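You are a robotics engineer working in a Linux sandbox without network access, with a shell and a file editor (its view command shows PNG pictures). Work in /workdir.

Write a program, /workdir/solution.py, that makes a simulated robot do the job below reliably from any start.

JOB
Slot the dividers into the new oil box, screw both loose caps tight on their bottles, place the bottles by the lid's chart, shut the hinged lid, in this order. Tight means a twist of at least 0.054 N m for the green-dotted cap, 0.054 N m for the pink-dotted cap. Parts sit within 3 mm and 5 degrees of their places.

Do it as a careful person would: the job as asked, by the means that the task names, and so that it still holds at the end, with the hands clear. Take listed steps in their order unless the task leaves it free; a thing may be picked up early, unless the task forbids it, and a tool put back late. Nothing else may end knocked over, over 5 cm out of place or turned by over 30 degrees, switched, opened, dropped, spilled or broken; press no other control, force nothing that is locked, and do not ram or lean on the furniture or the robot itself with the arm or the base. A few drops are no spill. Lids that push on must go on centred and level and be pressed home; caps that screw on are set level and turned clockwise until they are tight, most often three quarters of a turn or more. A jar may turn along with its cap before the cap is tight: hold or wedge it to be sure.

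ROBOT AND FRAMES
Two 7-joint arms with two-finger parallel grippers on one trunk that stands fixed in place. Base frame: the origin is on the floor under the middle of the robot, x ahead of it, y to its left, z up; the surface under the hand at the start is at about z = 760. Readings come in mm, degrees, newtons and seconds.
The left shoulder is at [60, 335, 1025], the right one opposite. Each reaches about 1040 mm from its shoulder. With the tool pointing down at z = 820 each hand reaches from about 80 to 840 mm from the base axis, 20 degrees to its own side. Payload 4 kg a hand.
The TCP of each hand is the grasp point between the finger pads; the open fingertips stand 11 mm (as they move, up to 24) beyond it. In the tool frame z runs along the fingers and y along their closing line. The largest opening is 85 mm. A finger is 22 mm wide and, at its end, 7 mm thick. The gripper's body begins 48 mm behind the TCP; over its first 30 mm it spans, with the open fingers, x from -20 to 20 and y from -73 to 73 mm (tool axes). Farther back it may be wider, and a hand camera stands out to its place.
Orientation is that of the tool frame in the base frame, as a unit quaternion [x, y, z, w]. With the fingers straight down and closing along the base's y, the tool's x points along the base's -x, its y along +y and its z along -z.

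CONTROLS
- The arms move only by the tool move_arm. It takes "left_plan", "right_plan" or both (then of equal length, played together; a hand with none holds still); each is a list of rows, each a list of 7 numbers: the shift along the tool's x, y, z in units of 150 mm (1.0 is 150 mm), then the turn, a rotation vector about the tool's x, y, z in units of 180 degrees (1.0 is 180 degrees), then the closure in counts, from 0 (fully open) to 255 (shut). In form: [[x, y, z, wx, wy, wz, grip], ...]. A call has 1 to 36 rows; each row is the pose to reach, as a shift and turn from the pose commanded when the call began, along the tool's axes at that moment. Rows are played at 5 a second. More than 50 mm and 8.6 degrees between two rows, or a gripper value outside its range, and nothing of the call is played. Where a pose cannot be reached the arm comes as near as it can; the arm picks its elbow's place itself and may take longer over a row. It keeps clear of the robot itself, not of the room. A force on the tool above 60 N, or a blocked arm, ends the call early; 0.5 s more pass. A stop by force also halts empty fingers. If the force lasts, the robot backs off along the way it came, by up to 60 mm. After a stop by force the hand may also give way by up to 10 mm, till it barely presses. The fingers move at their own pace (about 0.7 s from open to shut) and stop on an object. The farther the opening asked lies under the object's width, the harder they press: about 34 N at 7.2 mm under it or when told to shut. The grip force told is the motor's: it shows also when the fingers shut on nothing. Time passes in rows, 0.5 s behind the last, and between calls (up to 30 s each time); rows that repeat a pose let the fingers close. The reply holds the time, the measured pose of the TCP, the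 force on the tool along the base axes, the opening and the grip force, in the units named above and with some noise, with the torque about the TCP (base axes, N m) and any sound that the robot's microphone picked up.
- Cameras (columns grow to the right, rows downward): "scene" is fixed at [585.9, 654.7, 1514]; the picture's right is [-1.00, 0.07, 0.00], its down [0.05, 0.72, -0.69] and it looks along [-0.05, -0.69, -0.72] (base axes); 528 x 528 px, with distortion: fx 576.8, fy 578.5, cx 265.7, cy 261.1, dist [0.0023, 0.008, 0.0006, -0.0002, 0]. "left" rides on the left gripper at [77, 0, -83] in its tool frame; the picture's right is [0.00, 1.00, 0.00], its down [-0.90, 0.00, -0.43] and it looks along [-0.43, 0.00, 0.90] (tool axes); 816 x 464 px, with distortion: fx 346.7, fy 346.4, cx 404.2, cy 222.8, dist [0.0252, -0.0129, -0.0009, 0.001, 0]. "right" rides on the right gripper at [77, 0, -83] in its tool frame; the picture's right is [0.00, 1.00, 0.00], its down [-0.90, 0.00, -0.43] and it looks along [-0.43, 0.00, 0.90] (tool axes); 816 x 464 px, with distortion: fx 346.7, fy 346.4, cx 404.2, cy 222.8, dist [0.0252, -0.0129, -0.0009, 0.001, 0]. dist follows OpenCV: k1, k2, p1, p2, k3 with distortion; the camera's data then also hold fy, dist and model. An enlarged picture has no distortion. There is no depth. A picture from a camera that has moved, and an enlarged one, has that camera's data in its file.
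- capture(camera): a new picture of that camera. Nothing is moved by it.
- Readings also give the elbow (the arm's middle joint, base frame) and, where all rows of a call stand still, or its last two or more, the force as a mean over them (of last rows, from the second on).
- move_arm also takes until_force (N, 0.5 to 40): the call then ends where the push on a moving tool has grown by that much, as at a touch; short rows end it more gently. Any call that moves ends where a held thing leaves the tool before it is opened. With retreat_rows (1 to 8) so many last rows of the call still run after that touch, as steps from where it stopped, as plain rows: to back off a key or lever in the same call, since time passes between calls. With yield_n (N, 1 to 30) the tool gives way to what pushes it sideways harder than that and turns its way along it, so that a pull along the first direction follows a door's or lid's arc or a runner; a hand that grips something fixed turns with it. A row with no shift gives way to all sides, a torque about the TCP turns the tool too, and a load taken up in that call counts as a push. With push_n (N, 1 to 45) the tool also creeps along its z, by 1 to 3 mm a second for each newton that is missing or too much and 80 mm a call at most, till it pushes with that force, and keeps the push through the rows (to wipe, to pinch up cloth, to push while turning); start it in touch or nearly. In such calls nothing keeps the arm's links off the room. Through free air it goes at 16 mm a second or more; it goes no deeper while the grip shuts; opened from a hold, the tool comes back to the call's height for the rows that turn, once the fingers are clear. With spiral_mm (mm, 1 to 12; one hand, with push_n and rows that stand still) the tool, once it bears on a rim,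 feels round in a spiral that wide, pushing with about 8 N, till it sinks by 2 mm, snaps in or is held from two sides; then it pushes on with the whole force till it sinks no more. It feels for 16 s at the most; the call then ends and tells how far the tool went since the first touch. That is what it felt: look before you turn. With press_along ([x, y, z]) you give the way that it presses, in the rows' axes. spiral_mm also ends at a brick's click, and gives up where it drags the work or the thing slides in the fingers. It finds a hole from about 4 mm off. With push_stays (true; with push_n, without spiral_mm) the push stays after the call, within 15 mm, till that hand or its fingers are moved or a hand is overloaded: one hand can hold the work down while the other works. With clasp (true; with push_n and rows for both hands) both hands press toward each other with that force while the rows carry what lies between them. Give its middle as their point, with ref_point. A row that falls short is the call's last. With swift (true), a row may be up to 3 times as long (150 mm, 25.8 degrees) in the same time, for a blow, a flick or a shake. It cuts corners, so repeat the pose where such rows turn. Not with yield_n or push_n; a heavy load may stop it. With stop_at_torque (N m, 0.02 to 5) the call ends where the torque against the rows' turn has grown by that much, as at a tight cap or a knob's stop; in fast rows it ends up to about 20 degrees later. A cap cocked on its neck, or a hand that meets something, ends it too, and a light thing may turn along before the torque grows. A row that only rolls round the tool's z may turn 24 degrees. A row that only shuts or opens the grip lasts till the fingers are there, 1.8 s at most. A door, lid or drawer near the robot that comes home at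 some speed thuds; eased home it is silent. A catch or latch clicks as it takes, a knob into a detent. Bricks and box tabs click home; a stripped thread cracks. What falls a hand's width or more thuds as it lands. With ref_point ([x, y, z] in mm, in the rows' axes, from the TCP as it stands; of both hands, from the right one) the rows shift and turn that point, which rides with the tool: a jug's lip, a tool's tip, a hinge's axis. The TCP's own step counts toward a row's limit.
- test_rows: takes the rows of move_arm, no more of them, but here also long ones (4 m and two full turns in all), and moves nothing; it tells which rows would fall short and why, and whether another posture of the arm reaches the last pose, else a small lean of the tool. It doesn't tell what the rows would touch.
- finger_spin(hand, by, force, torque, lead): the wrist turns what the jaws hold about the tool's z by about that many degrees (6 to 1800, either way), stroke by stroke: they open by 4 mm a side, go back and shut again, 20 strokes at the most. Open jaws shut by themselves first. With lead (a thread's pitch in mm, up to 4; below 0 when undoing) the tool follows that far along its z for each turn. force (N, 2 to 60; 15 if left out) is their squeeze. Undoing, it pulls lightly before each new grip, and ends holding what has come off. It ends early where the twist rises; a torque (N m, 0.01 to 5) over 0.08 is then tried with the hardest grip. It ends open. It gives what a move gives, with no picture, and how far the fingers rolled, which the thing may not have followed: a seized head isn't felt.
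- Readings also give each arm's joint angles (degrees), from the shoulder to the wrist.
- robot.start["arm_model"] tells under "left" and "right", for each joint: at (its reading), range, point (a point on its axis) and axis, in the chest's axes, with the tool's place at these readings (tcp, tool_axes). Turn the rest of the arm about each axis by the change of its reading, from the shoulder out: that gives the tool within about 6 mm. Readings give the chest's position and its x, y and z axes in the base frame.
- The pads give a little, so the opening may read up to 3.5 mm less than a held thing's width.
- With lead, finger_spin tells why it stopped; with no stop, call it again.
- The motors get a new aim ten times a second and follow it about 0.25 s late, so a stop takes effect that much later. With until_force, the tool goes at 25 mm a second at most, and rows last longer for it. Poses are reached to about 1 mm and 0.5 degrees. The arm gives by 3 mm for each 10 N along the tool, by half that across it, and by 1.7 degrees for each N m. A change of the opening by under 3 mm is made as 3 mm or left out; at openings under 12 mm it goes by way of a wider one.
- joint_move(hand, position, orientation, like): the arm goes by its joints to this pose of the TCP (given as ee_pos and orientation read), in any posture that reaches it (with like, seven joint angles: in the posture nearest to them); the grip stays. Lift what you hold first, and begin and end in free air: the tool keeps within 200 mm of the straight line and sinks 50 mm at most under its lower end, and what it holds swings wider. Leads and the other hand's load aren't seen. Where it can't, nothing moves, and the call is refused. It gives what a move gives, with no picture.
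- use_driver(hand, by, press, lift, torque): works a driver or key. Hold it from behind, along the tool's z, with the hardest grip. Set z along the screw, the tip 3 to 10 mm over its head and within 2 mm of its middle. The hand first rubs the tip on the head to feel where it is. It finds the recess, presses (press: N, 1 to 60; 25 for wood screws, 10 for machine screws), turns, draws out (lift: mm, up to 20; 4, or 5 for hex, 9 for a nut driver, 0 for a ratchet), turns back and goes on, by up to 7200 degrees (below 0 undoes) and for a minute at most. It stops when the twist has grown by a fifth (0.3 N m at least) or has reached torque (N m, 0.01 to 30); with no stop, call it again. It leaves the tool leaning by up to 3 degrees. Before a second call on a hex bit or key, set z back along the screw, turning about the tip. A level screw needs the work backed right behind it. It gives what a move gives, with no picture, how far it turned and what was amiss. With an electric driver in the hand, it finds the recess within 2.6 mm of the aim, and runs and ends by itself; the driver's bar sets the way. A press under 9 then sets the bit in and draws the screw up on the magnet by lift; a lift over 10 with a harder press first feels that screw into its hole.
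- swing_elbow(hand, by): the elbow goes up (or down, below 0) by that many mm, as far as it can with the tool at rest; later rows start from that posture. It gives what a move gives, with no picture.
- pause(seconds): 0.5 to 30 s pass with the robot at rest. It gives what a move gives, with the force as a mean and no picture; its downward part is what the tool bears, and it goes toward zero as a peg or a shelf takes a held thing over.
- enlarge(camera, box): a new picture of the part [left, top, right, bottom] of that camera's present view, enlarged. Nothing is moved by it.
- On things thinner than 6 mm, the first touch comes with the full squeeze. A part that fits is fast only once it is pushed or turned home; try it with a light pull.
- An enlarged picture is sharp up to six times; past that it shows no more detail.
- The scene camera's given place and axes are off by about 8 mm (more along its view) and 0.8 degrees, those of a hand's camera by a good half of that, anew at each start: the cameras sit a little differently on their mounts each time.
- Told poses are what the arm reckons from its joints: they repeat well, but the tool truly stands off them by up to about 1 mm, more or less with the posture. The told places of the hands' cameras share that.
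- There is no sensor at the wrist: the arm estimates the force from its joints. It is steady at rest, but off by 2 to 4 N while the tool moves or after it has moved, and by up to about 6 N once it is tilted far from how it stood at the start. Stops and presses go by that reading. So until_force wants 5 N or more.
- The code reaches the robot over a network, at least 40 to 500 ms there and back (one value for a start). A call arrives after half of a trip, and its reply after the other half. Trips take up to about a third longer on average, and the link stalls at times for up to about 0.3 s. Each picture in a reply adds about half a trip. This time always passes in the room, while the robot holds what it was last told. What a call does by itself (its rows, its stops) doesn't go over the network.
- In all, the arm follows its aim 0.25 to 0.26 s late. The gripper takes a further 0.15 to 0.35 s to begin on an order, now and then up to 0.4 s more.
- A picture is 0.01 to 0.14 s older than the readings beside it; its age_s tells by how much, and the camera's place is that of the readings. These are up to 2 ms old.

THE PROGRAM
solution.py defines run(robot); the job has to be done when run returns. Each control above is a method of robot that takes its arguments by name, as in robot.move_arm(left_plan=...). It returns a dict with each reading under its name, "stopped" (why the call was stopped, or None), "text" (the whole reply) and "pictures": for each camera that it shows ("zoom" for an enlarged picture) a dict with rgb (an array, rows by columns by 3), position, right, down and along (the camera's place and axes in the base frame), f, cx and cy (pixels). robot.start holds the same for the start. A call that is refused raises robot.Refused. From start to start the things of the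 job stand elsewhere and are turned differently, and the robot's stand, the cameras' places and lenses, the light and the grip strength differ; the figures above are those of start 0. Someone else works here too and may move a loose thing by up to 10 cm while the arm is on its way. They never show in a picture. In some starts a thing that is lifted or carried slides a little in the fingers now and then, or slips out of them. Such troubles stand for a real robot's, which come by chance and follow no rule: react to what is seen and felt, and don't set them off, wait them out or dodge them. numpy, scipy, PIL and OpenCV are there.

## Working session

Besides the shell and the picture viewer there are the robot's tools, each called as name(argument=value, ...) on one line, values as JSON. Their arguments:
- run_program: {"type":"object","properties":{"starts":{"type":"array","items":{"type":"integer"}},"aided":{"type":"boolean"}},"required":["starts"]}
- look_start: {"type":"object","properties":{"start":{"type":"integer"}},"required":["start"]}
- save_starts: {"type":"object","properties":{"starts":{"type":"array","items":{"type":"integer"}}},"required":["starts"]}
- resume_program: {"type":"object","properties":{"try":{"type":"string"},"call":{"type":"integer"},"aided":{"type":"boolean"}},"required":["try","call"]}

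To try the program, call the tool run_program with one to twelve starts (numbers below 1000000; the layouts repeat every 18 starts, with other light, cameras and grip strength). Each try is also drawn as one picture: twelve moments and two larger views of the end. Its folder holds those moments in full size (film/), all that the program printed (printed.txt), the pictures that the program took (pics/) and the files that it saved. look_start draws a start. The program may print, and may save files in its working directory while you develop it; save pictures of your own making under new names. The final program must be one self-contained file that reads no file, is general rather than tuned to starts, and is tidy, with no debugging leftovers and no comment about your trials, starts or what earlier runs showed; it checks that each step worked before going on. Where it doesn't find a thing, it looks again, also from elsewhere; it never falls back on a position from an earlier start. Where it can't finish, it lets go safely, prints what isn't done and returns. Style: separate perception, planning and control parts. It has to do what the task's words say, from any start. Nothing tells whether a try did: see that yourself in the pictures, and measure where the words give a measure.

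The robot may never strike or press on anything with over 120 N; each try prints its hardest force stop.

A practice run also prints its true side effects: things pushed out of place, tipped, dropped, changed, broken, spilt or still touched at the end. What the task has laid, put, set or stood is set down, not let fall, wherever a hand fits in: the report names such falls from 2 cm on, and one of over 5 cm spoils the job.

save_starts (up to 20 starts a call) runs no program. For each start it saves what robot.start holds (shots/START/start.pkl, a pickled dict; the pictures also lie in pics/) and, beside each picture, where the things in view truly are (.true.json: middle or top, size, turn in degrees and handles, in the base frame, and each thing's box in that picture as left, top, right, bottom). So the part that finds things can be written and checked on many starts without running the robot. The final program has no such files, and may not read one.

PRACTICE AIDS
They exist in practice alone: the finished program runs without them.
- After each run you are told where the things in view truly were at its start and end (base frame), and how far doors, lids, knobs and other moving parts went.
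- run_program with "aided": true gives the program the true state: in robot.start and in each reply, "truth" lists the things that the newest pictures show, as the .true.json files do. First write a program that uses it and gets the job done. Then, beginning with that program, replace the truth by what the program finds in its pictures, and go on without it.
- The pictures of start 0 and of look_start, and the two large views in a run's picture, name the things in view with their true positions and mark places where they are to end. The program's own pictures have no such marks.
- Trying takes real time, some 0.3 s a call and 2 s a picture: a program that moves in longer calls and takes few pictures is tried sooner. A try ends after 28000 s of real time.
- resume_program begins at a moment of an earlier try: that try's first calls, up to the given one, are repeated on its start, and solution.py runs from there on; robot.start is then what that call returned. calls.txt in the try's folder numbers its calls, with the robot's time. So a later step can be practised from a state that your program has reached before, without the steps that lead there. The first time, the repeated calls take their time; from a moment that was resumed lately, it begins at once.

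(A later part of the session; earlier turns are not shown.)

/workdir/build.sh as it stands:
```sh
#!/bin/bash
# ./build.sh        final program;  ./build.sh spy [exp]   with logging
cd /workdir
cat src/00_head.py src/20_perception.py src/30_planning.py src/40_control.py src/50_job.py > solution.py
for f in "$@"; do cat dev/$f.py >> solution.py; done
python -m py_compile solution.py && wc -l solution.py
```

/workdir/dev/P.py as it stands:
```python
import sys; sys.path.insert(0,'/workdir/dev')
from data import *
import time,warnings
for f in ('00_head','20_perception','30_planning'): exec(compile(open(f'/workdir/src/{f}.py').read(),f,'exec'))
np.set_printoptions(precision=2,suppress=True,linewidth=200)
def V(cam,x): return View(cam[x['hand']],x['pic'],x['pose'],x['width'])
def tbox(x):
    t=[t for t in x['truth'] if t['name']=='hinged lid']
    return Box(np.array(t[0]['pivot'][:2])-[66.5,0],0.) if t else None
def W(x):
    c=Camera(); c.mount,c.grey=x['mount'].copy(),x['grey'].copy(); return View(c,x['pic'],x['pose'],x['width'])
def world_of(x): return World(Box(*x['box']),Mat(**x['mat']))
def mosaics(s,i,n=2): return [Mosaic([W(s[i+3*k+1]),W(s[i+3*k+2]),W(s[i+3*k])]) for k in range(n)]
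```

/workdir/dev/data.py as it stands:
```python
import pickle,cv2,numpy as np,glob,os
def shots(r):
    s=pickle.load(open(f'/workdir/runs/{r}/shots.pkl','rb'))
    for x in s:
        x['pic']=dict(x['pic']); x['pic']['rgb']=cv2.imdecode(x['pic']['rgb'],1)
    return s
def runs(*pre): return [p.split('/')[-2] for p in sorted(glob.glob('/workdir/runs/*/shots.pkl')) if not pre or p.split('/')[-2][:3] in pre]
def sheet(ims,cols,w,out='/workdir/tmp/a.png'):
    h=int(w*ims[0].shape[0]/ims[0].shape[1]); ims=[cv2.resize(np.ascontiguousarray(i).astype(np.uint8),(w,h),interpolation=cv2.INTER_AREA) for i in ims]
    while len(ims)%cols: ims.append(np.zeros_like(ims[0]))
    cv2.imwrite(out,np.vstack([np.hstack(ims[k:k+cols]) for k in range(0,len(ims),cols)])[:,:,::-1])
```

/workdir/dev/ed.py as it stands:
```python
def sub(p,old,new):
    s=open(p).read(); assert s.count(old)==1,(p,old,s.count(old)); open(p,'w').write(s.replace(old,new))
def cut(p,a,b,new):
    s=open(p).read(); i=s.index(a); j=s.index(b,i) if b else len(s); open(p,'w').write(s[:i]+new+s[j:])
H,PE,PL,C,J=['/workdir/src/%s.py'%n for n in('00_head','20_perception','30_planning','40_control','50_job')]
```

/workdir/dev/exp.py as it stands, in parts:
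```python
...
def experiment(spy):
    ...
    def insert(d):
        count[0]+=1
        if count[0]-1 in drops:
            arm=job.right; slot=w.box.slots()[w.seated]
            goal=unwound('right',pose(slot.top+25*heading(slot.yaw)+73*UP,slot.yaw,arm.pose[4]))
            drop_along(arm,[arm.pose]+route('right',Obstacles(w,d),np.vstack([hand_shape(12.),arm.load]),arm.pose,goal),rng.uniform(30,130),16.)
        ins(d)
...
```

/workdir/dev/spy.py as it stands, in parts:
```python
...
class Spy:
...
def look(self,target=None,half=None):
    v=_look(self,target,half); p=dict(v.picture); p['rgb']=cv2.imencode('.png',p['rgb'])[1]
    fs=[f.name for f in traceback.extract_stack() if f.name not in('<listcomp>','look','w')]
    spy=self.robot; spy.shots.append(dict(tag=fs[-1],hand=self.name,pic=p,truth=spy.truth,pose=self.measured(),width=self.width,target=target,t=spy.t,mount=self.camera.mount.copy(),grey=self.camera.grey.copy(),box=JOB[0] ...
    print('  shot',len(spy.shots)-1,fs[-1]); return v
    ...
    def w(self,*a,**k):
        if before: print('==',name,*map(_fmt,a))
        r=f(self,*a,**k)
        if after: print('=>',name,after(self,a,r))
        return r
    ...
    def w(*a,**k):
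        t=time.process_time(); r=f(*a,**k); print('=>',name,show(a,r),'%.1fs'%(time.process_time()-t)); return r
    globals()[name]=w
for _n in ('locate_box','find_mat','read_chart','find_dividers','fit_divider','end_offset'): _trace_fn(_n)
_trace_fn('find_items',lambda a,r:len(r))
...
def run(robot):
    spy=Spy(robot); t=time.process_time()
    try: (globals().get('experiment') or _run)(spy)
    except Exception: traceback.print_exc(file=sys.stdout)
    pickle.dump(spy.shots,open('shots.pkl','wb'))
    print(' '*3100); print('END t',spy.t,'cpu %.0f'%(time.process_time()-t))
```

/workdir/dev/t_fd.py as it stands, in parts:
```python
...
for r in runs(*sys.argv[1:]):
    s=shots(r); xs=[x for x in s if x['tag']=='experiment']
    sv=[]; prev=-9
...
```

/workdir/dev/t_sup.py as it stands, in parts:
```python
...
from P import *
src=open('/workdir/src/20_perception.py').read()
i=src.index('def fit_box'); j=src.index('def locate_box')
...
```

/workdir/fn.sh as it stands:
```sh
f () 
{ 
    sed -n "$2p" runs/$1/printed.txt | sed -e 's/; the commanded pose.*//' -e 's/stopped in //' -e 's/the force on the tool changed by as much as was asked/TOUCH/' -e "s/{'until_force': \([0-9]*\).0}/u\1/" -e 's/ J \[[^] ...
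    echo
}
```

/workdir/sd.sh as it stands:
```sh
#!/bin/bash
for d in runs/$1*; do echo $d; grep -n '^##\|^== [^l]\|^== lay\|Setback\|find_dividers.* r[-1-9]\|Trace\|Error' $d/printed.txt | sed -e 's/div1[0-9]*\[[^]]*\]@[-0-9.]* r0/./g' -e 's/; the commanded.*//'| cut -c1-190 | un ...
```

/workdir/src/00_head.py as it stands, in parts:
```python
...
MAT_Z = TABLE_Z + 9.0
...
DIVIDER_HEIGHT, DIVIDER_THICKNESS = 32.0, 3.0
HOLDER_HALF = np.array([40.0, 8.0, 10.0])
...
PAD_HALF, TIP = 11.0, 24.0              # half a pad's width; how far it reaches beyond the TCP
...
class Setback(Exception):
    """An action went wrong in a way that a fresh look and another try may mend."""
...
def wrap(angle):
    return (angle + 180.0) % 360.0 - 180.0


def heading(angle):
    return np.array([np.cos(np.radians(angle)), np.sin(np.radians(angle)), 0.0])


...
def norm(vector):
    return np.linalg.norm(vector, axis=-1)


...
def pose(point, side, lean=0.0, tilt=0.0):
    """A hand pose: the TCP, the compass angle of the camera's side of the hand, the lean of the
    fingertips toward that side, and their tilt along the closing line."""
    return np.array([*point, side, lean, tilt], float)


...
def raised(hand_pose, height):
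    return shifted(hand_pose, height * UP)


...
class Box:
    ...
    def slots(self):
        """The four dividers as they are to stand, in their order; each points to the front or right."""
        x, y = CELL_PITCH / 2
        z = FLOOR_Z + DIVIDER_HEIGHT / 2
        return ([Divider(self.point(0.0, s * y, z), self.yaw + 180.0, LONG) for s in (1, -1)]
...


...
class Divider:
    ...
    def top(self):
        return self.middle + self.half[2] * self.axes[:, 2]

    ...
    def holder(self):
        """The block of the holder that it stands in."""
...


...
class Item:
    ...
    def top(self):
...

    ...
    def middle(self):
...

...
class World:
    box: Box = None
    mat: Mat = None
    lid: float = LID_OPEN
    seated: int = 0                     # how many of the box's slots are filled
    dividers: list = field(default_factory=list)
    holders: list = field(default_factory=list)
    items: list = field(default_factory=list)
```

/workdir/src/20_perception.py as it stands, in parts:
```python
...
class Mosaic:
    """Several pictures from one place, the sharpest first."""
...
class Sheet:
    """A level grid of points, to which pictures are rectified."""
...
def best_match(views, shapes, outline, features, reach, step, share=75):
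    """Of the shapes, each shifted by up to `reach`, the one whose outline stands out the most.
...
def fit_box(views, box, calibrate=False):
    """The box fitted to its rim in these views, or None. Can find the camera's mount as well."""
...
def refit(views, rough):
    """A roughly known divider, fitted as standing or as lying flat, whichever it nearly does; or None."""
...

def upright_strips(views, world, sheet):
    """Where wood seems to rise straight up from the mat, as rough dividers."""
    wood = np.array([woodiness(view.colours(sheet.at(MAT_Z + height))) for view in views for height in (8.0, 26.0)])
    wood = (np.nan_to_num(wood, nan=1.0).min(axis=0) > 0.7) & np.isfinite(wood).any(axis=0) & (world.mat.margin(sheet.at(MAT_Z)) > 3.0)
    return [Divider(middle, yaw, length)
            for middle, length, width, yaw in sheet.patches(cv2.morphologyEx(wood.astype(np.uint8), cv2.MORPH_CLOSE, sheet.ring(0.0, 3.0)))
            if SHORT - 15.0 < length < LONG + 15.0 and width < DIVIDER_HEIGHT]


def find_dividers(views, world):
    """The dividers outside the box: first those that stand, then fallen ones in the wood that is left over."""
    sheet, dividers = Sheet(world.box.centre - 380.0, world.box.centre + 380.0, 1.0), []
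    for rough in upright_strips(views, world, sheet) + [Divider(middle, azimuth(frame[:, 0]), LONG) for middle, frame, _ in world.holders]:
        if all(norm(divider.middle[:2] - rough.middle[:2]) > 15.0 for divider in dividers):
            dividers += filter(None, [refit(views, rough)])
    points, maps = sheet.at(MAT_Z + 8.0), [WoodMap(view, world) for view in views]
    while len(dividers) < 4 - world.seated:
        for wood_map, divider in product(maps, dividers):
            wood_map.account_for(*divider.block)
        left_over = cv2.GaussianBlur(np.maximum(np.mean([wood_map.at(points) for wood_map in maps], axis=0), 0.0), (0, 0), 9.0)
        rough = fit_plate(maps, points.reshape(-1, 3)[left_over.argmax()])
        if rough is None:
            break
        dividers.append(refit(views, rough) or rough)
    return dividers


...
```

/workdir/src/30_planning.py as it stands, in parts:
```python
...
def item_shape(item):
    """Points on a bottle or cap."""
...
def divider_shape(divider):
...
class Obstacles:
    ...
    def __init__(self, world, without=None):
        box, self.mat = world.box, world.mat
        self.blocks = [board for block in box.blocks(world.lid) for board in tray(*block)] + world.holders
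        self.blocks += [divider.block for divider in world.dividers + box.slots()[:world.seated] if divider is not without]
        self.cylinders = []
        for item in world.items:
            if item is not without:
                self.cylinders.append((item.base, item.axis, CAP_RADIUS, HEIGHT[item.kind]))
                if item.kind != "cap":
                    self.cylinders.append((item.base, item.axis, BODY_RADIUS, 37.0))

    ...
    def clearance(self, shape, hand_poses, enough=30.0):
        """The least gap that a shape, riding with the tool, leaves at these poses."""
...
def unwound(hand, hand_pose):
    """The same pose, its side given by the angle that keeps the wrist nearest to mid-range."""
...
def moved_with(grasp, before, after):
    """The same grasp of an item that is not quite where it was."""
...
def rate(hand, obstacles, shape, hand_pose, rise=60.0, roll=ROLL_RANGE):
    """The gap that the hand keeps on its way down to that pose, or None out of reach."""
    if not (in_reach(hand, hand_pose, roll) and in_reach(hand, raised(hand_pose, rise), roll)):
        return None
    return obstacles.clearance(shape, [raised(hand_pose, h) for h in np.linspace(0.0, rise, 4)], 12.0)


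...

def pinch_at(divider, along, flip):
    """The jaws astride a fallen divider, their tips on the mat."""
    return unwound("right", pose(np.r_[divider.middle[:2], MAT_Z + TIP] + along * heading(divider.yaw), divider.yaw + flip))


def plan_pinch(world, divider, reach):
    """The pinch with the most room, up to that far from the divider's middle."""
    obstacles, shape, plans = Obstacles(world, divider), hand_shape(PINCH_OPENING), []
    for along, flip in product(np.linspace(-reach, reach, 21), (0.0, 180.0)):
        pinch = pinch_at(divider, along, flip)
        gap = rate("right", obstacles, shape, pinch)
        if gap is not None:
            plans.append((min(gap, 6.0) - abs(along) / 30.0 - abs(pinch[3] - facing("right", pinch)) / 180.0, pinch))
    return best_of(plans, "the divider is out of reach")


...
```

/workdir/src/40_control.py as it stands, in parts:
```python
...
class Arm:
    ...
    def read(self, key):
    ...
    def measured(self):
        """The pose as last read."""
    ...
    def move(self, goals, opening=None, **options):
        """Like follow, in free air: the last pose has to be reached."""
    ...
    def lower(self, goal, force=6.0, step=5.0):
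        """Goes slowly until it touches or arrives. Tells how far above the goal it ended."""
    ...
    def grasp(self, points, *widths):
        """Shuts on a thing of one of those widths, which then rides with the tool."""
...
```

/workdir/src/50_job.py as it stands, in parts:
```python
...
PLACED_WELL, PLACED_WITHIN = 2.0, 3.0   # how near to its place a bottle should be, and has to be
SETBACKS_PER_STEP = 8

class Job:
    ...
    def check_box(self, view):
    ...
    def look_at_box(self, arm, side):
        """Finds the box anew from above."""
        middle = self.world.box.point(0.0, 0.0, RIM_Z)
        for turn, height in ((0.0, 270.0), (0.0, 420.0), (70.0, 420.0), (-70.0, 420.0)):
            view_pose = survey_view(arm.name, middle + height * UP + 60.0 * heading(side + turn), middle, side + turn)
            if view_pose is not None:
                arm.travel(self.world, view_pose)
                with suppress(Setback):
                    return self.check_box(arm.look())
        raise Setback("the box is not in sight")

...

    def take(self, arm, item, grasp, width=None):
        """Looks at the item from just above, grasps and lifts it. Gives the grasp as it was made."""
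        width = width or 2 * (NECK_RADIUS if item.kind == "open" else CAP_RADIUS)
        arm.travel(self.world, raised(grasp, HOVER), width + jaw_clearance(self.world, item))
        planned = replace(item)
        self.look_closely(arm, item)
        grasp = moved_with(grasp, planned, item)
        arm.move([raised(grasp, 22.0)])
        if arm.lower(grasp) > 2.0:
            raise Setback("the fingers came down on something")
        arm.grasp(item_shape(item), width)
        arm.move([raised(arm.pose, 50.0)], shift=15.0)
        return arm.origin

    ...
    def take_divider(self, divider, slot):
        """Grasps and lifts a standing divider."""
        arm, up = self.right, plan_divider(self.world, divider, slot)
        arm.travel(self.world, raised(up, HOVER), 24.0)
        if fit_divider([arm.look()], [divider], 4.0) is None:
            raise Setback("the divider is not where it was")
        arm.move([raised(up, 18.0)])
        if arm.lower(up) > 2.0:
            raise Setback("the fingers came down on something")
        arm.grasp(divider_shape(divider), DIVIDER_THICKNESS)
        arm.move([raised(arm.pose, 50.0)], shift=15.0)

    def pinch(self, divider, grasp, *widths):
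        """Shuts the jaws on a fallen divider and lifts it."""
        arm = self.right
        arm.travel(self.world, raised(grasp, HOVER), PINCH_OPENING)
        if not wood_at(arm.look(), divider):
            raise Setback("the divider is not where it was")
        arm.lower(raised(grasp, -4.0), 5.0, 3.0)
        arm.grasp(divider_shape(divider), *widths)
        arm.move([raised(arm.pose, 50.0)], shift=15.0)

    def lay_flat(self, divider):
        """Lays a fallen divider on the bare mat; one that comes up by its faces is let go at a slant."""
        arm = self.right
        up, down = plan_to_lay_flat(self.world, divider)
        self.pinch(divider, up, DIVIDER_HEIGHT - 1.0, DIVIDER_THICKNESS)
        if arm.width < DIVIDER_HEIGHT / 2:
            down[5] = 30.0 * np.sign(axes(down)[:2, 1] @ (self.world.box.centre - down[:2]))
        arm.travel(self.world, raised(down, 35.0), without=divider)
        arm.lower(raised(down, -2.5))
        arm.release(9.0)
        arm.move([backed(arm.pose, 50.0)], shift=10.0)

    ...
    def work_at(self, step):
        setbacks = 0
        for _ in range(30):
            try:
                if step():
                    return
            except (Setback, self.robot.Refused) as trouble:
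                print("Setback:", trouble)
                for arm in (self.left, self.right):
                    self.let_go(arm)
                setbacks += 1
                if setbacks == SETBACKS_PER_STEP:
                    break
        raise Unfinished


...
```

```bash
cd /workdir; . fn.sh; f 024_start321 181,212 150; f 024_start321 138,150 150; python - <<'EOF'
import json,glob
for k in range(18):
    t=json.load(open(glob.glob(f'/workdir/shots/{k}/pics/*scene*.true.json')[0])); t=t if isinstance(t,list) else t.get('things',t)
    l=[x for x in t if x['name']=='hinged lid'][0]; print(k,(round(l['pivot'][0]-66.5),round(l['pivot'][1])),end='; ')
EOF
```

```text
== turn_on_edge div122[419.1, -131.0, 770.5]@90.4 r90 div122[538.7, -38.4, 790.0]@179.9 r0
  r 140 move 20  [429.7, -121.1, 1023.4] 60 4 0 F [0.5, -2.7, -1.3] w 41.6 0 t 247.6 
  r 141 move 9  [419.3, -131.8, 837.9] 90 -0 0 F [0.5, -0.1, 0.3] w 41.6 0 t 250.2 
  shot 37 pinch
  r 144 move 17 u5 [419.1, -131.3, 791.0] 90 -0 0 F [-2.1, -1.4, 3.9] w 41.6 0 t 256.2 
  r 145 move 1  [419.9, -131.4, 792.1] 90 -0 0 F [-0.7, -3.1, 6.2] w 32.0 21 t 258.0 
  r 146 move 4  [418.8, -130.9, 839.4] 90 0 0 F [-0.8, -1.5, -0.8] w 32.0 21 t 259.7 
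      TRUE long divider+ [419.0, -131.0, 818.0] -90.0 90
  r 147 move 20  [467.1, -127.1, 882.1] -52 -24 -0 F [-2.8, -3.8, 1.3] w 32.0 21 t 264.5 
      TRUE long divider+ [462.0, -121.0, 862.0] 128.0 90
  r 148 move 5  [478.6, -125.5, 882.2] -90 -30 0 F [-1.7, -3.3, -0.3] w 32.0 21 t 266.3 
      TRUE long divider+ [479.0, -115.0, 863.0] 90.0 90
  l 149 move 22  [484.7, 122.8, 1049.7] -128 -0 43 F [0.9, 1.6, 0.1] w 24.4 0 t 272.0 
  l 150 move 12  [477.9, -16.5, 922.0] 180 -0 60 F [0.8, 0.7, -0.7] w 24.4 0 t 275.6 
  l 151 move 4  [479.0, -58.0, 897.3] 180 0 60 F [0.5, 0.2, -0.9] w 24.4 0 t 278.0 
  l 152 move 1  [479.1, -57.9, 897.1] 180 0 60 F [0.7, 0.7, -0.5] w 3.2 16 t 279.6 
      HELD l long divider [-0.0, 0.1, 66.0] tilt 90
  r 153 move 1  [478.6, -125.3, 882.7] -90 -30 0 F [-1.3, -1.9, 0.6] w 52.0 0 t 281.2 
  r 154 move 2  [478.3, -150.2, 925.8] -90 -30 0 F [-4.5, 0.3, -1.6] w 56.0 0 t 282.9 
  l 155 move 9  [479.4, -58.6, 896.9] -90 60 -0 F [0.1, 0.5, -0.5] w 2.8 16 t 285.6 
      HELD l long divider [0.2, 0.6, 66.2] tilt 30
      TRUE long divider+ [479.0, -116.0, 864.0] 90.0 30
  r 156 move 1  [479.0, -149.1, 921.0] -90 -30 0 F [-1.5, -4.3, 1.1] w 24.0 0 t 287.1 
  r 157 move 4  [478.4, -129.2, 886.5] -90 -30 0 F [-4.3, -0.8, 0.1] w 24.0 0 t 288.9 
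  r 158 move 1  [478.6, -129.3, 886.6] -90 -30 0 F [-3.9, -1.2, 0.5] w 2.8 16 t 290.3 
      HELD r long divider [-1.1, -0.3, 26.7] tilt 30
  l 159 move 1  [479.3, -58.1, 896.8] -90 60 -0 F [0.4, -0.2, 0.4] w 22.8 0 t 292.1 
  l 160 move 2  [478.3, -15.6, 920.7] -90 60 -0 F [0.0, 1.7, -0.4] w 22.8 0 t 294.1 
  l 161 swin 0 {'hand': 'left', 'by': 112.34332490201268} [478.6, -15.3, 920.9] -90 60 0 F [0.0, 0.4, 0.6] w 22.8 0 t 297.5 
  l 162 move 17  [501.4, 459.6, 1051.7] 0 -0 0 F [-0.2, -0.1, 1.3] w 22.8 0 t 302.0 
== insert div122[419.1, -131.0, 770.5]@90.4 r90
  r 163 move 20  [498.5, -76.9, 886.7] 64 -13 -0 F [1.5, -0.8, 0.0] w 2.8 16 t 306.8 

  r 111 move 5  [634.6, -265.2, 1030.1] 90 14 10 F [-1.4, -2.3, -1.1] w 0.0 14 t 197.6 
  shot 27 survey_dividers
  shot 28 survey_dividers
=> fit_divider div113[509.5, -214.9, 785.0]@90.0 r0 0.1s
=> fit_divider div113[459.6, -214.9, 785.0]@90.0 r0 0.1s
=> fit_divider div122[433.0, -131.1, 785.0]@88.6 r0 0.2s
=> fit_divider None 0.1s
=> fit_divider None 0.1s
=> find_dividers [div113[509.5, -214.9, 785.0]@90.0 r0 div113[459.6, -214.9, 785.0]@90.0 r0 div122[433.0, -131.1, 785.0]@88.6 r0] 1.1s
  r 116 move 10  [432.2, -130.6, 857.8] 89 -0 0 F [0.3, -3.3, 0.6] w 24.0 0 t 205.1 
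  shot 29 take_divider
=> fit_divider None 0.0s
Setback: the divider is not where it was

0 (590, -20); 1 (490, -70); 2 (490, -20); 3 (540, -20); 4 (540, 80); 5 (640, 30); 6 (490, 30); 7 (590, 80); 8 (590, 30); 9 (490, 130); 10 (540, -20); 11 (540, -20); 12 (640, -20); 13 (590, -20); 14 (640, 30); 15 (540, -20); 16 (540, -20); 17 (640, -20); 
```

```bash
cd /workdir/dev; cat > t_w.py <<'EOF'
from P import *
def prof(views,d):
    out=[]
    for sh in (55,70,80,90): out.append(best_match(views,[d],divider_outline,[woodiness],0.3,0.3,sh)[2])
    return np.round(out,2).tolist()
src=open('/workdir/src/20_perception.py').read(); i=src.index('def upright_strips'); j=src.index('def find_dividers')
exec(src[i:j].replace('Divider(middle, yaw, length)','Divider(middle, yaw, length,0.,width)'))
rows={True:[],False:[]}
for r in runs('020','021','022','023','024'):
    s=shots(r); sv=[]; prev=-9
    for i,x in enumerate(s):
        if x['tag']=='survey_dividers' and x['target'] is not None:
            if i-prev>2: sv.append([])
            sv[-1].append(Mosaic([W(x),W(s[i+1])])); sv[-1][-1].x=x; prev=i
    xs=[x for x in s if x['tag']=='experiment']
    for k in range(0,len(xs),3):
        sv.append([W(x) for x in xs[k:k+3]]); sv[-1][1].x=xs[k+1]
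    for g in sv[:6]:
        g=g[:2]; x=g[1].x; w=world_of(x); T=[t for t in x['truth'] if 'divider' in t['name']]
        for d in upright_strips(g,w,Sheet(w.box.centre - 380.0, w.box.centre + 380.0, 1.0)):
            e=refit(g,d)
            if e is None: continue
            t=min(T,key=lambda t:norm(e.middle-t['centre'])); ok=t['tilt'] in(0,180,3,4)
            rows[ok].append([round(d.pitch)]+prof(g,e)+[t['tilt']])
a=np.array(rows[True]); print(len(a)); print(np.percentile(a,[0,5,50,95,100],axis=0)); print(rows[False])
EOF
python t_w.py
```

```text
177
[[  5.     1.     0.81   0.49   0.     0.  ]
 [  7.     1.     1.     1.     0.64   0.  ]
 [ 10.     1.     1.     1.     1.   180.  ]
 [ 14.     1.     1.     1.     1.   180.  ]
 [ 15.     1.     1.     1.     1.   180.  ]]
[[30, 0.949999988079071, 0.0, 0.0, 0.0, 90]]
```

```bash
cd /workdir; sed -i 's/LONG + 15.0 and width < DIVIDER_HEIGHT\]/LONG + 15.0 and width < 21.0]/' src/20_perception.py; sed -i 's/rng.uniform(30,130)/rng.uniform(35,115)/' dev/exp.py; sed -i "s/print(' '\*3100)/print(' '*3100)/" dev/spy.py; ./build.sh spy exp;  sed -i 's/^SETBACKS_PER_STEP = 8/SETBACKS_PER_STEP = 6/' solution.py
```

```text
2206 solution.py
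```

run_program(starts=[361,365,369,372,367], aided=true)

```text
start 361: the program ran to its end; ended at 467 s after 283 calls; force stops 0; side effects: none; picture: runs/025_start361/film.png
truly, at the start (base frame, mm): long divider middle [560.0, -265.0, 785.0], turned -90.0 degrees; short divider middle [460.0, -265.0, 785.0], turned -90.0 degrees; long divider middle [510.0, -265.0, 785.0], turned -90.0 degrees; short divider middle [410.0, -265.0, 785.0], turned -90.0 degrees; patchouli oil bottle middle [500.0, 113.0, 799.0], turned -115.0 degrees; lime oil bottle middle [440.0, 55.0, 797.0], turned -78.0 degrees; clove oil bottle middle [560.0, 55.0, 799.0], turned -91.0 degrees; jasmine oil bottle middle [560.0, 171.0, 799.0], turned -104.0 degrees; chamomile oil bottle middle [541.0, 253.0, 772.0], turned -177.0 degrees; rose oil bottle middle [402.0, 100.0, 797.0], turned -25.0 degrees; pepper oil bottle middle [500.0, 51.0, 799.0], turned -93.0 degrees; mandarin oil bottle middle [462.0, 203.0, 799.0], turned -41.0 degrees; juniper oil bottle middle [560.0, 109.0, 799.0], turned -69.0 degrees; green-dotted cap middle [384.0, 12.0, 778.0], turned -172.0 degrees; pink-dotted cap middle [352.0, 105.0, 778.0], turned -176.0 degrees; hinged lid middle [603.0, -70.0, 868.0], turned to 108.0 degrees (shut 0.0, open 108.0)
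truly, at the end (base frame, mm): long divider middle [490.0, -52.0, 790.0], turned 0.0 degrees; short divider middle [510.0, -71.0, 790.0], turned -90.0 degrees; long divider middle [490.0, -89.0, 790.0], turned 0.0 degrees; short divider middle [470.0, -71.0, 790.0], turned -90.0 degrees; patchouli oil bottle middle [500.0, 113.0, 799.0], turned -115.0 degrees; lime oil bottle middle [440.0, 55.0, 797.0], turned -78.0 degrees; clove oil bottle middle [560.0, 55.0, 799.0], turned -91.0 degrees; jasmine oil bottle middle [560.0, 171.0, 799.0], turned -104.0 degrees; chamomile oil bottle middle [541.0, 253.0, 772.0], turned -177.0 degrees; rose oil bottle middle [402.0, 100.0, 797.0], turned -25.0 degrees; pepper oil bottle middle [500.0, 51.0, 799.0], turned -93.0 degrees; mandarin oil bottle middle [462.0, 203.0, 799.0], turned -41.0 degrees; juniper oil bottle middle [560.0, 109.0, 799.0], turned -69.0 degrees; green-dotted cap middle [384.0, 12.0, 778.0], turned -172.0 degrees; pink-dotted cap middle [352.0, 105.0, 778.0], turned -176.0 degrees; hinged lid middle [602.0, -71.0, 868.0], turned to 108.0 degrees (shut 0.0, open 108.0)
truly, parts that move: hinged lid turns from 0 (shut) to 108 (open) degrees: 108 at the start, 108 to 108 on the way, 108 at the end
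                                                                                                                                                                                                                                                                                                                                                                                                                                                                                                                                                                                                                                                                                                                                                                                                                                                                                                                                                                                                                                                                                                                                                                                                                                                                                                                                                                                                                                                                                                                                                                                                                                                                                                                                                                                                                                                                                                                                                                                                                                                                                                                                                                                                                                                                                                                                                                                                                                                                                                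                                                                                
END t 467.1 cpu 25

start 365: the program ran to its end; ended at 458 s after 275 calls; force stops 0; side effects: none; picture: runs/025_start365/film.png
truly, at the start (base frame, mm): long divider middle [710.0, -165.0, 785.0], turned -90.0 degrees; short divider middle [610.0, -165.0, 785.0], turned -90.0 degrees; long divider middle [660.0, -165.0, 785.0], turned -90.0 degrees; short divider middle [560.0, -165.0, 785.0], turned -90.0 degrees; patchouli oil bottle middle [650.0, 213.0, 799.0], turned -115.0 degrees; lime oil bottle middle [587.0, 140.0, 797.0], turned -163.0 degrees; clove oil bottle middle [710.0, 155.0, 799.0], turned -91.0 degrees; jasmine oil bottle middle [730.0, 343.0, 772.0], turned -1.0 degrees; chamomile oil bottle middle [651.0, 298.0, 799.0], turned -112.0 degrees; rose oil bottle middle [590.0, 209.0, 797.0], turned -80.0 degrees; pepper oil bottle middle [637.0, 171.0, 799.0], turned -1.0 degrees; mandarin oil bottle middle [567.0, 303.0, 799.0], turned 28.0 degrees; juniper oil bottle middle [704.0, 223.0, 799.0], turned -116.0 degrees; green-dotted cap middle [504.0, 127.0, 778.0], turned -27.0 degrees; pink-dotted cap middle [475.0, 236.0, 770.0], turned 88.0 degrees; hinged lid middle [753.0, 30.0, 868.0], turned to 108.0 degrees (shut 0.0, open 108.0)
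truly, at the end (base frame, mm): long divider middle [640.0, 48.0, 790.0], turned 0.0 degrees; short divider middle [610.0, -165.0, 785.0], turned -90.0 degrees; long divider middle [661.0, -158.0, 795.0], turned -87.0 degrees; short divider middle [560.0, -165.0, 785.0], turned -90.0 degrees; patchouli oil bottle middle [650.0, 213.0, 799.0], turned -115.0 degrees; lime oil bottle middle [587.0, 140.0, 797.0], turned -163.0 degrees; clove oil bottle middle [710.0, 155.0, 799.0], turned -91.0 degrees; jasmine oil bottle middle [730.0, 343.0, 772.0], turned -1.0 degrees; chamomile oil bottle middle [651.0, 298.0, 799.0], turned -111.0 degrees; rose oil bottle middle [590.0, 209.0, 797.0], turned -80.0 degrees; pepper oil bottle middle [637.0, 171.0, 799.0], turned -1.0 degrees; mandarin oil bottle middle [567.0, 303.0, 799.0], turned 28.0 degrees; juniper oil bottle middle [704.0, 223.0, 799.0], turned -116.0 degrees; green-dotted cap middle [504.0, 127.0, 778.0], turned -26.0 degrees; pink-dotted cap middle [475.0, 236.0, 770.0], turned 88.0 degrees; hinged lid middle [753.0, 30.0, 868.0], turned to 108.0 degrees (shut 0.0, open 108.0)
truly, parts that move: hinged lid turns from 0 (shut) to 108 (open) degrees: 108 at the start, 108 to 108 on the way, 108 at the end
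                                                                                                                                                                                                                                                                                                                                                                                                                                                                                                                                                                                                                                                                                                                                                                                                                                                                                                                                                                                                                                                                                                                                                                                                                                                                                                                                                                                                                                                                                                                                                                                                                                                                                                                                                                                                                                                                                                                                                                                                                                                                                                                                                                                                                                                                                                                                                                                                                                                                                                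                                                                                
END t 458.0 cpu 39

start 369: the program ran to its end; ended at 503 s after 311 calls; force stops 0; side effects: none; picture: runs/025_start369/film.png
truly, at the start (base frame, mm): long divider middle [560.0, -65.0, 785.0], turned -90.0 degrees; short divider middle [460.0, -65.0, 785.0], turned -90.0 degrees; long divider middle [510.0, -65.0, 785.0], turned -90.0 degrees; short divider middle [410.0, -65.0, 785.0], turned -90.0 degrees; patchouli oil bottle middle [500.0, 313.0, 799.0], turned -115.0 degrees; lime oil bottle middle [427.0, 243.0, 797.0], turned 29.0 degrees; clove oil bottle middle [560.0, 255.0, 799.0], turned -91.0 degrees; jasmine oil bottle middle [554.0, 440.0, 772.0], turned 179.0 degrees; chamomile oil bottle middle [531.0, 359.0, 799.0], turned -168.0 degrees; rose oil bottle middle [440.0, 309.0, 797.0], turned -80.0 degrees; pepper oil bottle middle [494.0, 221.0, 799.0], turned -82.0 degrees; mandarin oil bottle middle [442.0, 440.0, 772.0], turned -180.0 degrees; juniper oil bottle middle [571.0, 306.0, 799.0], turned 45.0 degrees; green-dotted cap middle [326.0, 264.0, 770.0], turned -80.0 degrees; pink-dotted cap middle [383.0, 309.0, 778.0], turned -90.0 degrees; hinged lid middle [603.0, 130.0, 868.0], turned to 108.0 degrees (shut 0.0, open 108.0)
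truly, at the end (base frame, mm): long divider middle [489.0, 148.0, 790.0], turned 0.0 degrees; short divider middle [509.0, 130.0, 790.0], turned -90.0 degrees; long divider middle [489.0, 111.0, 790.0], turned 0.0 degrees; short divider middle [469.0, 130.0, 790.0], turned -90.0 degrees; patchouli oil bottle middle [500.0, 313.0, 799.0], turned -115.0 degrees; lime oil bottle middle [427.0, 243.0, 797.0], turned 29.0 degrees; clove oil bottle middle [560.0, 255.0, 799.0], turned -91.0 degrees; jasmine oil bottle middle [554.0, 440.0, 772.0], turned 179.0 degrees; chamomile oil bottle middle [531.0, 359.0, 799.0], turned -168.0 degrees; rose oil bottle middle [440.0, 309.0, 797.0], turned -80.0 degrees; pepper oil bottle middle [494.0, 221.0, 799.0], turned -82.0 degrees; mandarin oil bottle middle [442.0, 440.0, 772.0], turned -180.0 degrees; juniper oil bottle middle [571.0, 306.0, 799.0], turned 45.0 degrees; green-dotted cap middle [326.0, 264.0, 770.0], turned -80.0 degrees; pink-dotted cap middle [383.0, 309.0, 778.0], turned -90.0 degrees; hinged lid middle [602.0, 130.0, 868.0], turned to 108.0 degrees (shut 0.0, open 108.0)
truly, parts that move: hinged lid turns from 0 (shut) to 108 (open) degrees: 108 at the start, 108 to 108 on the way, 108 at the end
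                                                                                                                                                                                                                                                                                                                                                                                                                                                                                                                                                                                                                                                                                                                                                                                                                                                                                                                                                                                                                                                                                                                                                                                                                                                                                                                                                                                                                                                                                                                                                                                                                                                                                                                                                                                                                                                                                                                                                                                                                                                                                                                                                                                                                                                                                                                                                                                                                                                                                                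                                                                                
END t 502.6 cpu 29

start 372: the program ran to its end; ended at 407 s after 233 calls; force stops 0; side effects: none; picture: runs/025_start372/film.png
truly, at the start (base frame, mm): long divider middle [710.0, -215.0, 785.0], turned -90.0 degrees; short divider middle [610.0, -215.0, 785.0], turned -90.0 degrees; long divider middle [660.0, -215.0, 785.0], turned -90.0 degrees; short divider middle [560.0, -215.0, 785.0], turned -90.0 degrees; patchouli oil bottle middle [650.0, 163.0, 799.0], turned -115.0 degrees; lime oil bottle middle [590.0, 105.0, 797.0], turned -78.0 degrees; clove oil bottle middle [710.0, 105.0, 799.0], turned -91.0 degrees; jasmine oil bottle middle [710.0, 221.0, 799.0], turned -104.0 degrees; chamomile oil bottle middle [650.0, 217.0, 799.0], turned -67.0 degrees; rose oil bottle middle [590.0, 159.0, 797.0], turned -80.0 degrees; pepper oil bottle middle [661.0, 113.0, 799.0], turned -138.0 degrees; mandarin oil bottle middle [590.0, 221.0, 799.0], turned -106.0 degrees; juniper oil bottle middle [710.0, 159.0, 799.0], turned -69.0 degrees; green-dotted cap middle [478.0, 18.0, 769.0], turned 174.0 degrees; pink-dotted cap middle [501.0, 159.0, 778.0], turned -179.0 degrees; hinged lid middle [753.0, -20.0, 868.0], turned to 108.0 degrees (shut 0.0, open 108.0)
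truly, at the end (base frame, mm): long divider middle [639.0, -3.0, 790.0], turned 0.0 degrees; short divider middle [619.0, -21.0, 790.0], turned -90.0 degrees; long divider middle [639.0, -39.0, 790.0], turned 0.0 degrees; short divider middle [659.0, -21.0, 790.0], turned -90.0 degrees; patchouli oil bottle middle [650.0, 163.0, 799.0], turned -115.0 degrees; lime oil bottle middle [590.0, 105.0, 797.0], turned -78.0 degrees; clove oil bottle middle [710.0, 105.0, 799.0], turned -91.0 degrees; jasmine oil bottle middle [710.0, 221.0, 799.0], turned -104.0 degrees; chamomile oil bottle middle [650.0, 217.0, 799.0], turned -67.0 degrees; rose oil bottle middle [590.0, 159.0, 797.0], turned -80.0 degrees; pepper oil bottle middle [661.0, 113.0, 799.0], turned -138.0 degrees; mandarin oil bottle middle [590.0, 221.0, 799.0], turned -106.0 degrees; juniper oil bottle middle [710.0, 159.0, 799.0], turned -69.0 degrees; green-dotted cap middle [478.0, 18.0, 769.0], turned 174.0 degrees; pink-dotted cap middle [501.0, 159.0, 778.0], turned -179.0 degrees; hinged lid middle [751.0, -20.0, 868.0], turned to 108.0 degrees (shut 0.0, open 108.0)
truly, parts that move: hinged lid turns from 0 (shut) to 108 (open) degrees: 108 at the start, 108 to 108 on the way, 108 at the end
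                                                                                                                                                                                                                                                                                                                                                                                                                                                                                                                                                                                                                                                                                                                                                                                                                                                                                                                                                                                                                                                                                                                                                                                                                                                                                                                                                                                                                                                                                                                                                                                                                                                                                                                                                                                                                                                                                                                                                                                                                                                                                                                                                                                                                                                                                                                                                                                                                                                                                                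                                                                                
END t 406.6 cpu 18

start 367: the program ran to its end; ended at 397 s after 237 calls; force stops 0; side effects: none; picture: runs/025_start367/film.png
truly, at the start (base frame, mm): long divider middle [660.0, -115.0, 785.0], turned -90.0 degrees; short divider middle [560.0, -115.0, 785.0], turned -90.0 degrees; long divider middle [610.0, -115.0, 785.0], turned -90.0 degrees; short divider middle [510.0, -115.0, 785.0], turned -90.0 degrees; patchouli oil bottle middle [600.0, 263.0, 799.0], turned -115.0 degrees; lime oil bottle middle [527.0, 208.0, 797.0], turned -26.0 degrees; clove oil bottle middle [657.0, 173.0, 799.0], turned -151.0 degrees; jasmine oil bottle middle [705.0, 404.0, 790.0], turned 16.0 degrees; chamomile oil bottle middle [613.0, 428.0, 790.0], turned 137.0 degrees; rose oil bottle middle [540.0, 259.0, 797.0], turned -80.0 degrees; pepper oil bottle middle [617.0, 220.0, 799.0], turned -93.0 degrees; mandarin oil bottle middle [572.0, 341.0, 799.0], turned -2.0 degrees; juniper oil bottle middle [660.0, 259.0, 799.0], turned -69.0 degrees; green-dotted cap middle [465.0, 175.0, 778.0], turned 100.0 degrees; pink-dotted cap middle [495.0, 258.0, 778.0], turned -172.0 degrees; hinged lid middle [703.0, 80.0, 868.0], turned to 108.0 degrees (shut 0.0, open 108.0)
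truly, at the end (base frame, mm): long divider middle [588.0, 98.0, 790.0], turned 0.0 degrees; short divider middle [608.0, 79.0, 790.0], turned 90.0 degrees; long divider middle [588.0, 61.0, 790.0], turned 0.0 degrees; short divider middle [568.0, 79.0, 790.0], turned -90.0 degrees; patchouli oil bottle middle [600.0, 263.0, 799.0], turned -115.0 degrees; lime oil bottle middle [527.0, 208.0, 797.0], turned -26.0 degrees; clove oil bottle middle [657.0, 173.0, 799.0], turned -151.0 degrees; jasmine oil bottle middle [705.0, 404.0, 790.0], turned 16.0 degrees; chamomile oil bottle middle [613.0, 428.0, 790.0], turned 137.0 degrees; rose oil bottle middle [540.0, 259.0, 797.0], turned -80.0 degrees; pepper oil bottle middle [617.0, 220.0, 799.0], turned -93.0 degrees; mandarin oil bottle middle [572.0, 341.0, 799.0], turned -2.0 degrees; juniper oil bottle middle [660.0, 259.0, 799.0], turned -69.0 degrees; green-dotted cap middle [465.0, 175.0, 778.0], turned 100.0 degrees; pink-dotted cap middle [495.0, 258.0, 778.0], turned -172.0 degrees; hinged lid middle [701.0, 79.0, 868.0], turned to 108.0 degrees (shut 0.0, open 108.0)
truly, parts that move: hinged lid turns from 0 (shut) to 108 (open) degrees: 108 at the start, 108 to 108 on the way, 108 at the end
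                                                                                                                                                                                                                                                                                                                                                                                                                                                                                                                                                                                                                                                                                                                                                                                                                                                                                                                                                                                                                                                                                                                                                                                                                                                                                                                                                                                                                                                                                                                                                                                                                                                                                                                                                                                                                                                                                                                                                                                                                                                                                                                                                                                                                                                                                                                                                                                                                                                                                                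                                                                                
END t 397.1 cpu 16
```

```bash
cd /workdir; ./sd.sh 025 22
```

```text
runs/025_start361
46:## dropped at 45.909943416014045
48:Setback: slipped (on purpose)
68:=> find_dividers [. . . div122[555.0, -253.7, 792.9]@95.5 r-5] 1.8s
79:=> find_dividers [. . . div122[556.2, -251.5, 792.9]@93.8 r5] 2.4s
80:== lay_flat div122[556.2, -251.5, 792.9]@93.8 r5
86:Setback: the jaws closed to 16.4 mm on a thing 31 mm wide
107:=> find_dividers [. . . div120[555.2, -254.2, 793.3]@95.5 r-5] 1.5s
118:=> find_dividers [. . . div122[555.7, -251.6, 793.8]@93.9 r3] 2.5s
119:== lay_flat div122[555.7, -251.6, 793.8]@93.9 r3
126:Setback: the jaws closed to 16.0 mm on a thing 31 mm wide
159:## dropped at 113.17182980899572
161:Setback: slipped (on purpose)
180:=> find_dividers [. . . div122[497.8, -184.4, 770.5]@160.3 r-90] 1.5s
190:=> find_dividers [. . . div122[497.5, -184.3, 770.5]@160.4 r-90] 2.3s
191:== lay_flat div122[497.5, -184.3, 770.5]@160.4 r-90
219:=> find_dividers [. . . div113[384.7, -153.8, 770.5]@90.0 r90] 1.8s
229:=> find_dividers [. . . div122[384.7, -149.3, 770.5]@89.8 r-90] 2.6s
230:== turn_on_edge div122[384.7, -149.3, 770.5]@89.8 r-90 .
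259:== insert div122[384.7, -149.3, 770.5]@89.8 r-90
299:== insert .
337:== insert .
376:== insert .
runs/025_start365
46:## dropped at 98.86868731424468
48:Setback: slipped (on purpose)
69:=> find_dividers [. . . div122[683.5, -90.5, 770.5]@159.9 r90] 1.5s
78:=> find_dividers [. . . div122[683.1, -90.4, 770.5]@159.9 r90] 2.5s
79:== lay_flat div122[683.1, -90.4, 770.5]@159.9 r90
84:Setback: the jaws closed to 0.0 mm on a thing 31 mm wide
103:=> find_dividers [. . . div122[683.3, -90.4, 770.5]@159.8 r90] 1.6s
112:=> find_dividers [. . . div122[683.0, -90.4, 770.5]@159.9 r90] 2.4s
113:== lay_flat div122[683.0, -90.4, 770.5]@159.9 r90
118:Setback: the jaws closed to 0.0 mm on a thing 31 mm wide
137:=> find_dividers [. . . div122[683.4, -90.3, 770.5]@159.9 r90] 1.5s
146:=> find_dividers [. . . div122[683.0, -90.5, 770.5]@159.3 r90] 2.4s
147:== lay_flat div122[683.0, -90.5, 770.5]@159.3 r90
152:Setback: the jaws closed to 0.0 mm on a thing 31 mm wide
171:=> find_dividers [. . . div122[683.1, -90.5, 770.5]@159.4 r90] 1.7s
180:=> find_dividers [. . . div122[682.8, -90.6, 770.5]@159.8 r90] 2.5s
181:== lay_flat div122[682.8, -90.6, 770.5]@159.8 r90
209:=> find_dividers [. . . div122[520.6, -65.9, 770.5]@89.5 r90] 1.7s
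218:=> find_dividers [. . . div122[520.4, -66.4, 770.5]@89.5 r90] 2.3s
219:== turn_on_edge div122[520.4, -66.4, 770.5]@89.5 r90 .
225:Setback: the divider is not where it was
244:=> find_dividers [. . . div113[548.6, -10.9, 770.5]@90.3 r-90] 1.8s
runs/025_start367
44:== insert .
83:## dropped at 49.983529249366526
85:Setback: slipped (on purpose)
116:== insert .
158:## dropped at 96.3715478813814
160:Setback: slipped (on purpose)
179:=> find_dividers [. div113[564.7, -48.2, 777.6]@95.1 r-90] 1.7s
190:=> find_dividers [. div118[564.0, -53.7, 773.6]@93.7 r-92] 2.2s
191:== lay_flat div118[564.0, -53.7, 773.6]@93.7 r-92
221:=> find_dividers [. div122[466.8, -7.4, 770.5]@90.9 r90] 1.7s
231:=> find_dividers [. div113[467.1, -12.3, 770.5]@90.5 r-90] 2.4s
232:== turn_on_edge div113[467.1, -12.3, 770.5]@90.5 r-90 .
262:== insert div113[467.1, -12.3, 770.5]@90.5 r-90
318:== insert .
346:## [('l', [588.0, 98.0, 790.0], 0.0, 0), ('s', [608.0, 79.0, 790.0], 90.0, 180), ('l', [588.0, 61.0, 790.0], 0.0, 0), ('s', [568.0, 79.0, 790.0], -90.0, 180)]
runs/025_start369
45:## dropped at 58.739001935820056
47:Setback: slipped (on purpose)
66:=> find_dividers [. . . div121[531.6, -50.0, 771.0]@87.1 r-91] 1.5s
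76:=> find_dividers [. . . div122[531.2, -55.4, 774.2]@87.7 r-80] 2.8s
77:== lay_flat div122[531.2, -55.4, 774.2]@87.7 r-80
113:=> find_dividers [. . . div122[374.7, -8.6, 770.5]@92.3 r90] 1.7s
124:=> find_dividers [. . . div122[374.9, -8.7, 770.5]@91.9 r90] 2.5s
125:== lay_flat div122[374.9, -8.7, 770.5]@91.9 r90
153:=> find_dividers [. . . div122[368.0, -9.6, 770.5]@90.6 r90] 1.4s
163:=> find_dividers [. . . div122[368.2, -9.6, 770.5]@90.1 r90] 2.2s
164:== turn_on_edge div122[368.2, -9.6, 770.5]@90.1 r90 .
195:== insert div122[368.2, -9.6, 770.5]@90.1 r90
237:## dropped at 82.93608916017709
239:Setback: slipped (on purpose)
258:=> find_dividers [. . div120[481.6, -18.4, 778.6]@107.4 r-86] 1.5s
268:=> find_dividers [. . div118[481.7, -18.1, 778.4]@107.1 r-86] 2.3s
269:== lay_flat div118[481.7, -18.1, 778.4]@107.1 r-86
299:=> find_dividers [. . div122[368.1, -14.1, 770.5]@90.0 r-90] 1.5s
309:=> find_dividers [. . div122[368.4, -14.2, 770.5]@89.9 r-90] 2.5s
310:== turn_on_edge div122[368.4, -14.2, 770.5]@89.9 r-90 .
339:== insert div122[368.4, -14.2, 770.5]@89.9 r-90
380:== insert .
runs/025_start372
45:## dropped at 58.91716107709941
47:Setback: slipped (on purpose)
67:=> find_dividers [. . . div122[706.9, -200.7, 790.7]@99.9 r8] 1.8s
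78:=> find_dividers [. . . div122[705.6, -200.9, 791.1]@98.9 r9] 2.3s
79:== lay_flat div122[705.6, -200.9, 791.1]@98.9 r9
86:Setback: the jaws closed to 18.7 mm on a thing 31 mm wide
108:=> find_dividers [. . . div120[706.1, -197.2, 791.1]@100.2 r8] 1.6s
119:=> find_dividers [. . . div122[705.9, -200.8, 791.0]@99.2 r9] 2.4s
120:== lay_flat div122[705.9, -200.8, 791.0]@99.2 r9
127:Setback: the jaws closed to 19.2 mm on a thing 31 mm wide
158:== insert .
197:== insert .
237:## dropped at 101.53969298268849
239:Setback: slipped (on purpose)
270:== insert .
307:== insert .
336:## [('l', [639.0, -3.0, 790.0], 0.0, 0), ('s', [619.0, -21.0, 790.0], -90.0, 180), ('l', [639.0, -39.0, 790.0], 0.0, 0), ('s', [659.0, -21.0, 790.0], -90.0, 180)]
```

```bash
cd /workdir; . fn.sh; f 025_start365 79,84 140; f 025_start365 184,187 140;  ./sd.sh 025_start365 60 | tail -n +23; grep -n "TRUE.*divider" runs/025_start365/printed.txt | tail -8
```

```text
== lay_flat div122[683.1, -90.4, 770.5]@159.9 r90
  r 69 move 15  [660.7, -82.0, 838.4] -20 -0 -0 F [0.7, -0.1, -1.1] w 41.6 0 t 116.3 
  shot 20 pinch
  r 72 move 17 u5 [660.6, -82.0, 823.1] -20 0 -0 F [1.9, -0.3, 0.8] w 42.1 1 t 119.7 ["row 8 (right hand): TOUCH
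  r 73 move 1  [660.5, -82.2, 822.8] -20 0 -0 F [0.2, -0.5, -0.3] w 0.0 16 t 121.2 
Setback: the jaws closed to 0.0 mm on a thing 31 mm wide

  r 147 move 17 u5 [682.1, -90.9, 790.9] -20 0 -0 F [-0.9, -0.2, 3.7] w 42.4 0 t 237.7 
  r 148 move 1  [682.9, -91.2, 792.2] -20 0 0 F [-0.4, -0.8, 5.8] w 32.1 22 t 239.4 
  r 149 move 4  [682.2, -91.3, 838.1] -20 0 0 F [-0.2, 0.2, -0.4] w 32.1 22 t 240.9 
      TRUE long divider [682.0, -90.0, 816.0] -20.0 90

244:=> find_dividers [. . . div113[548.6, -10.9, 770.5]@90.3 r-90] 1.8s
253:=> find_dividers [. . . div122[548.1, -7.0, 770.5]@90.1 r90] 2.5s
254:== lay_flat div122[548.1, -7.0, 770.5]@90.1 r90
282:=> find_dividers [. . . div122[521.6, -5.9, 770.5]@89.7 r90] 1.7s
291:=> find_dividers [. . . div122[521.4, -6.0, 770.5]@89.6 r90] 2.9s
292:== turn_on_edge div122[521.4, -6.0, 770.5]@89.6 r90 .
323:== insert div122[521.4, -6.0, 770.5]@89.6 r90
365:## dropped at 36.881816746040286
367:Setback: slipped (on purpose)
372:Traceback (most recent call last):
326:      TRUE long divider [574.0, -31.0, 857.0] -116.0 13
329:      TRUE long divider [615.0, 48.0, 849.0] 0.0 0
336:      TRUE long divider [640.0, 48.0, 849.0] 0.0 0
339:      TRUE long divider [640.0, 48.0, 837.0] 0.0 0
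342:      TRUE long divider [640.0, 48.0, 817.0] 0.0 0
345:      TRUE long divider [640.0, 48.0, 790.0] 0.0 0
362:      TRUE long divider+ [661.0, -164.0, 835.0] -90.0 0
364:      TRUE long divider+ [661.0, -158.0, 795.0] -87.0 0
```

```bash
cd /workdir/dev; cat > e1.py <<'EOF'
from ed import *
sub(H,"    items: list = field(default_factory=list)\n","    items: list = field(default_factory=list)\n    failed: list = field(default_factory=list)      # grasps that were tried in vain\n")
sub(PL,"        box, self.mat = world.box, world.mat\n","        box, self.mat, self.failed = world.box, world.mat, world.failed\n")
sub(PL,"        self.blocks += [divider.block for divider in world.dividers + box.slots()[:world.seated] if divider is not without]\n",
"""        self.blocks += [(divider.middle, divider.axes, divider.half + [0.0, 1.2, 0.0])
                        for divider in world.dividers + box.slots()[:world.seated] if divider is not without]
""")
sub(PL,'''    """The gap that the hand keeps on its way down to that pose, or None out of reach."""
''','''    """The gap that the hand keeps on its way down to that pose, less where it has failed; None out of reach."""
''')
sub(PL,"    return obstacles.clearance(shape, [raised(hand_pose, h) for h in np.linspace(0.0, rise, 4)], 12.0)\n",
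"""    failures = sum(norm(p[:3] - hand_pose[:3]) < 8.0 and abs(wrap(2 * (p[3] - hand_pose[3]))) < 40.0 for p in obstacles.failed)
    return obstacles.clearance(shape, [raised(hand_pose, h) for h in np.linspace(0.0, rise, 4)], 12.0) - 5.0 * failures
""")
cut(PL,"def pinch_at(","def plan_pinch(",'''def pinch_at(divider, along, flip):
    """The jaws astride a fallen divider: their tips on the mat or, on a steep one, higher than a holder."""
    tips = MAT_Z if abs(divider.roll) > 45.0 else max(divider.top[2] - 10.0, MAT_Z + HOLDER_HALF[2] + 5.0)
    return unwound("right", pose(np.r_[divider.middle[:2], tips + TIP] + along * heading(divider.yaw), divider.yaw + flip))


''')
cut(J,"    def take(self","        width = width or",'''    def pick_up(self, arm, grasp, shape, *widths, slack=2.0):
        """Comes down on a thing, grasps and lifts it."""
        self.world.failed.append(grasp)
        arm.move([raised(grasp, 20.0 + slack)])
        if arm.lower(grasp) > slack:
            raise Setback("the fingers came down on something")
        arm.grasp(shape, *widths)
        self.world.failed.pop()
        arm.move([raised(arm.pose, 50.0)], shift=15.0)

    def take(self, arm, item, grasp, width=None):
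        """Looks at the item from just above and picks it up. Gives the grasp as it was made."""
''')
cut(J,"        grasp = moved_with(grasp, planned, item)\n","        return arm.origin","        self.pick_up(arm, moved_with(grasp, planned, item), item_shape(item), width)\n")
cut(J,"        arm.move([raised(up, 18.0)])\n","\n    def pinch(","        self.pick_up(arm, up, divider_shape(divider), DIVIDER_THICKNESS)\n")
cut(J,"        arm.lower(raised(grasp, -4.0), 5.0, 3.0)\n","\n    def lay_flat(","        self.pick_up(arm, raised(grasp, -3.5), divider_shape(divider), *widths, slack=16.0)\n")
sub(J,"SETBACKS_PER_STEP = 8","SETBACKS_PER_STEP = 12")
sub(J,"        for _ in range(30):\n            try:","        for _ in range(50):\n            try:")
sub(J,'''            self.check_box(arm.look())
            now = arm.measured()''','''            world.box = fit_box([arm.look()], world.box) or world.box
            now = arm.measured()''')
EOF
python e1.py; cd ..; sed -i "s/for _n in ('locate_box','find_mat'/for _n in ('locate_box','fit_box','find_mat'/" dev/spy.py; sed -n '/def insert/,/def slot_is/p' src/50_job.py | sed -n 12,18p
```

```text
        for nudge in (0.0, -0.9, 0.9, -1.8, 1.8):
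            arm.travel(world, seated(25.0, depth + 22.0), without=divider)
            world.box = fit_box([arm.look()], world.box) or world.box
            now = arm.measured()
            top, along = from_tool(now, held), heading(now[3])
            offset = end_offset(arm.look(top + divider.length / 2 * along - 20.0 * UP, 35.0), top, along, divider.length)
```

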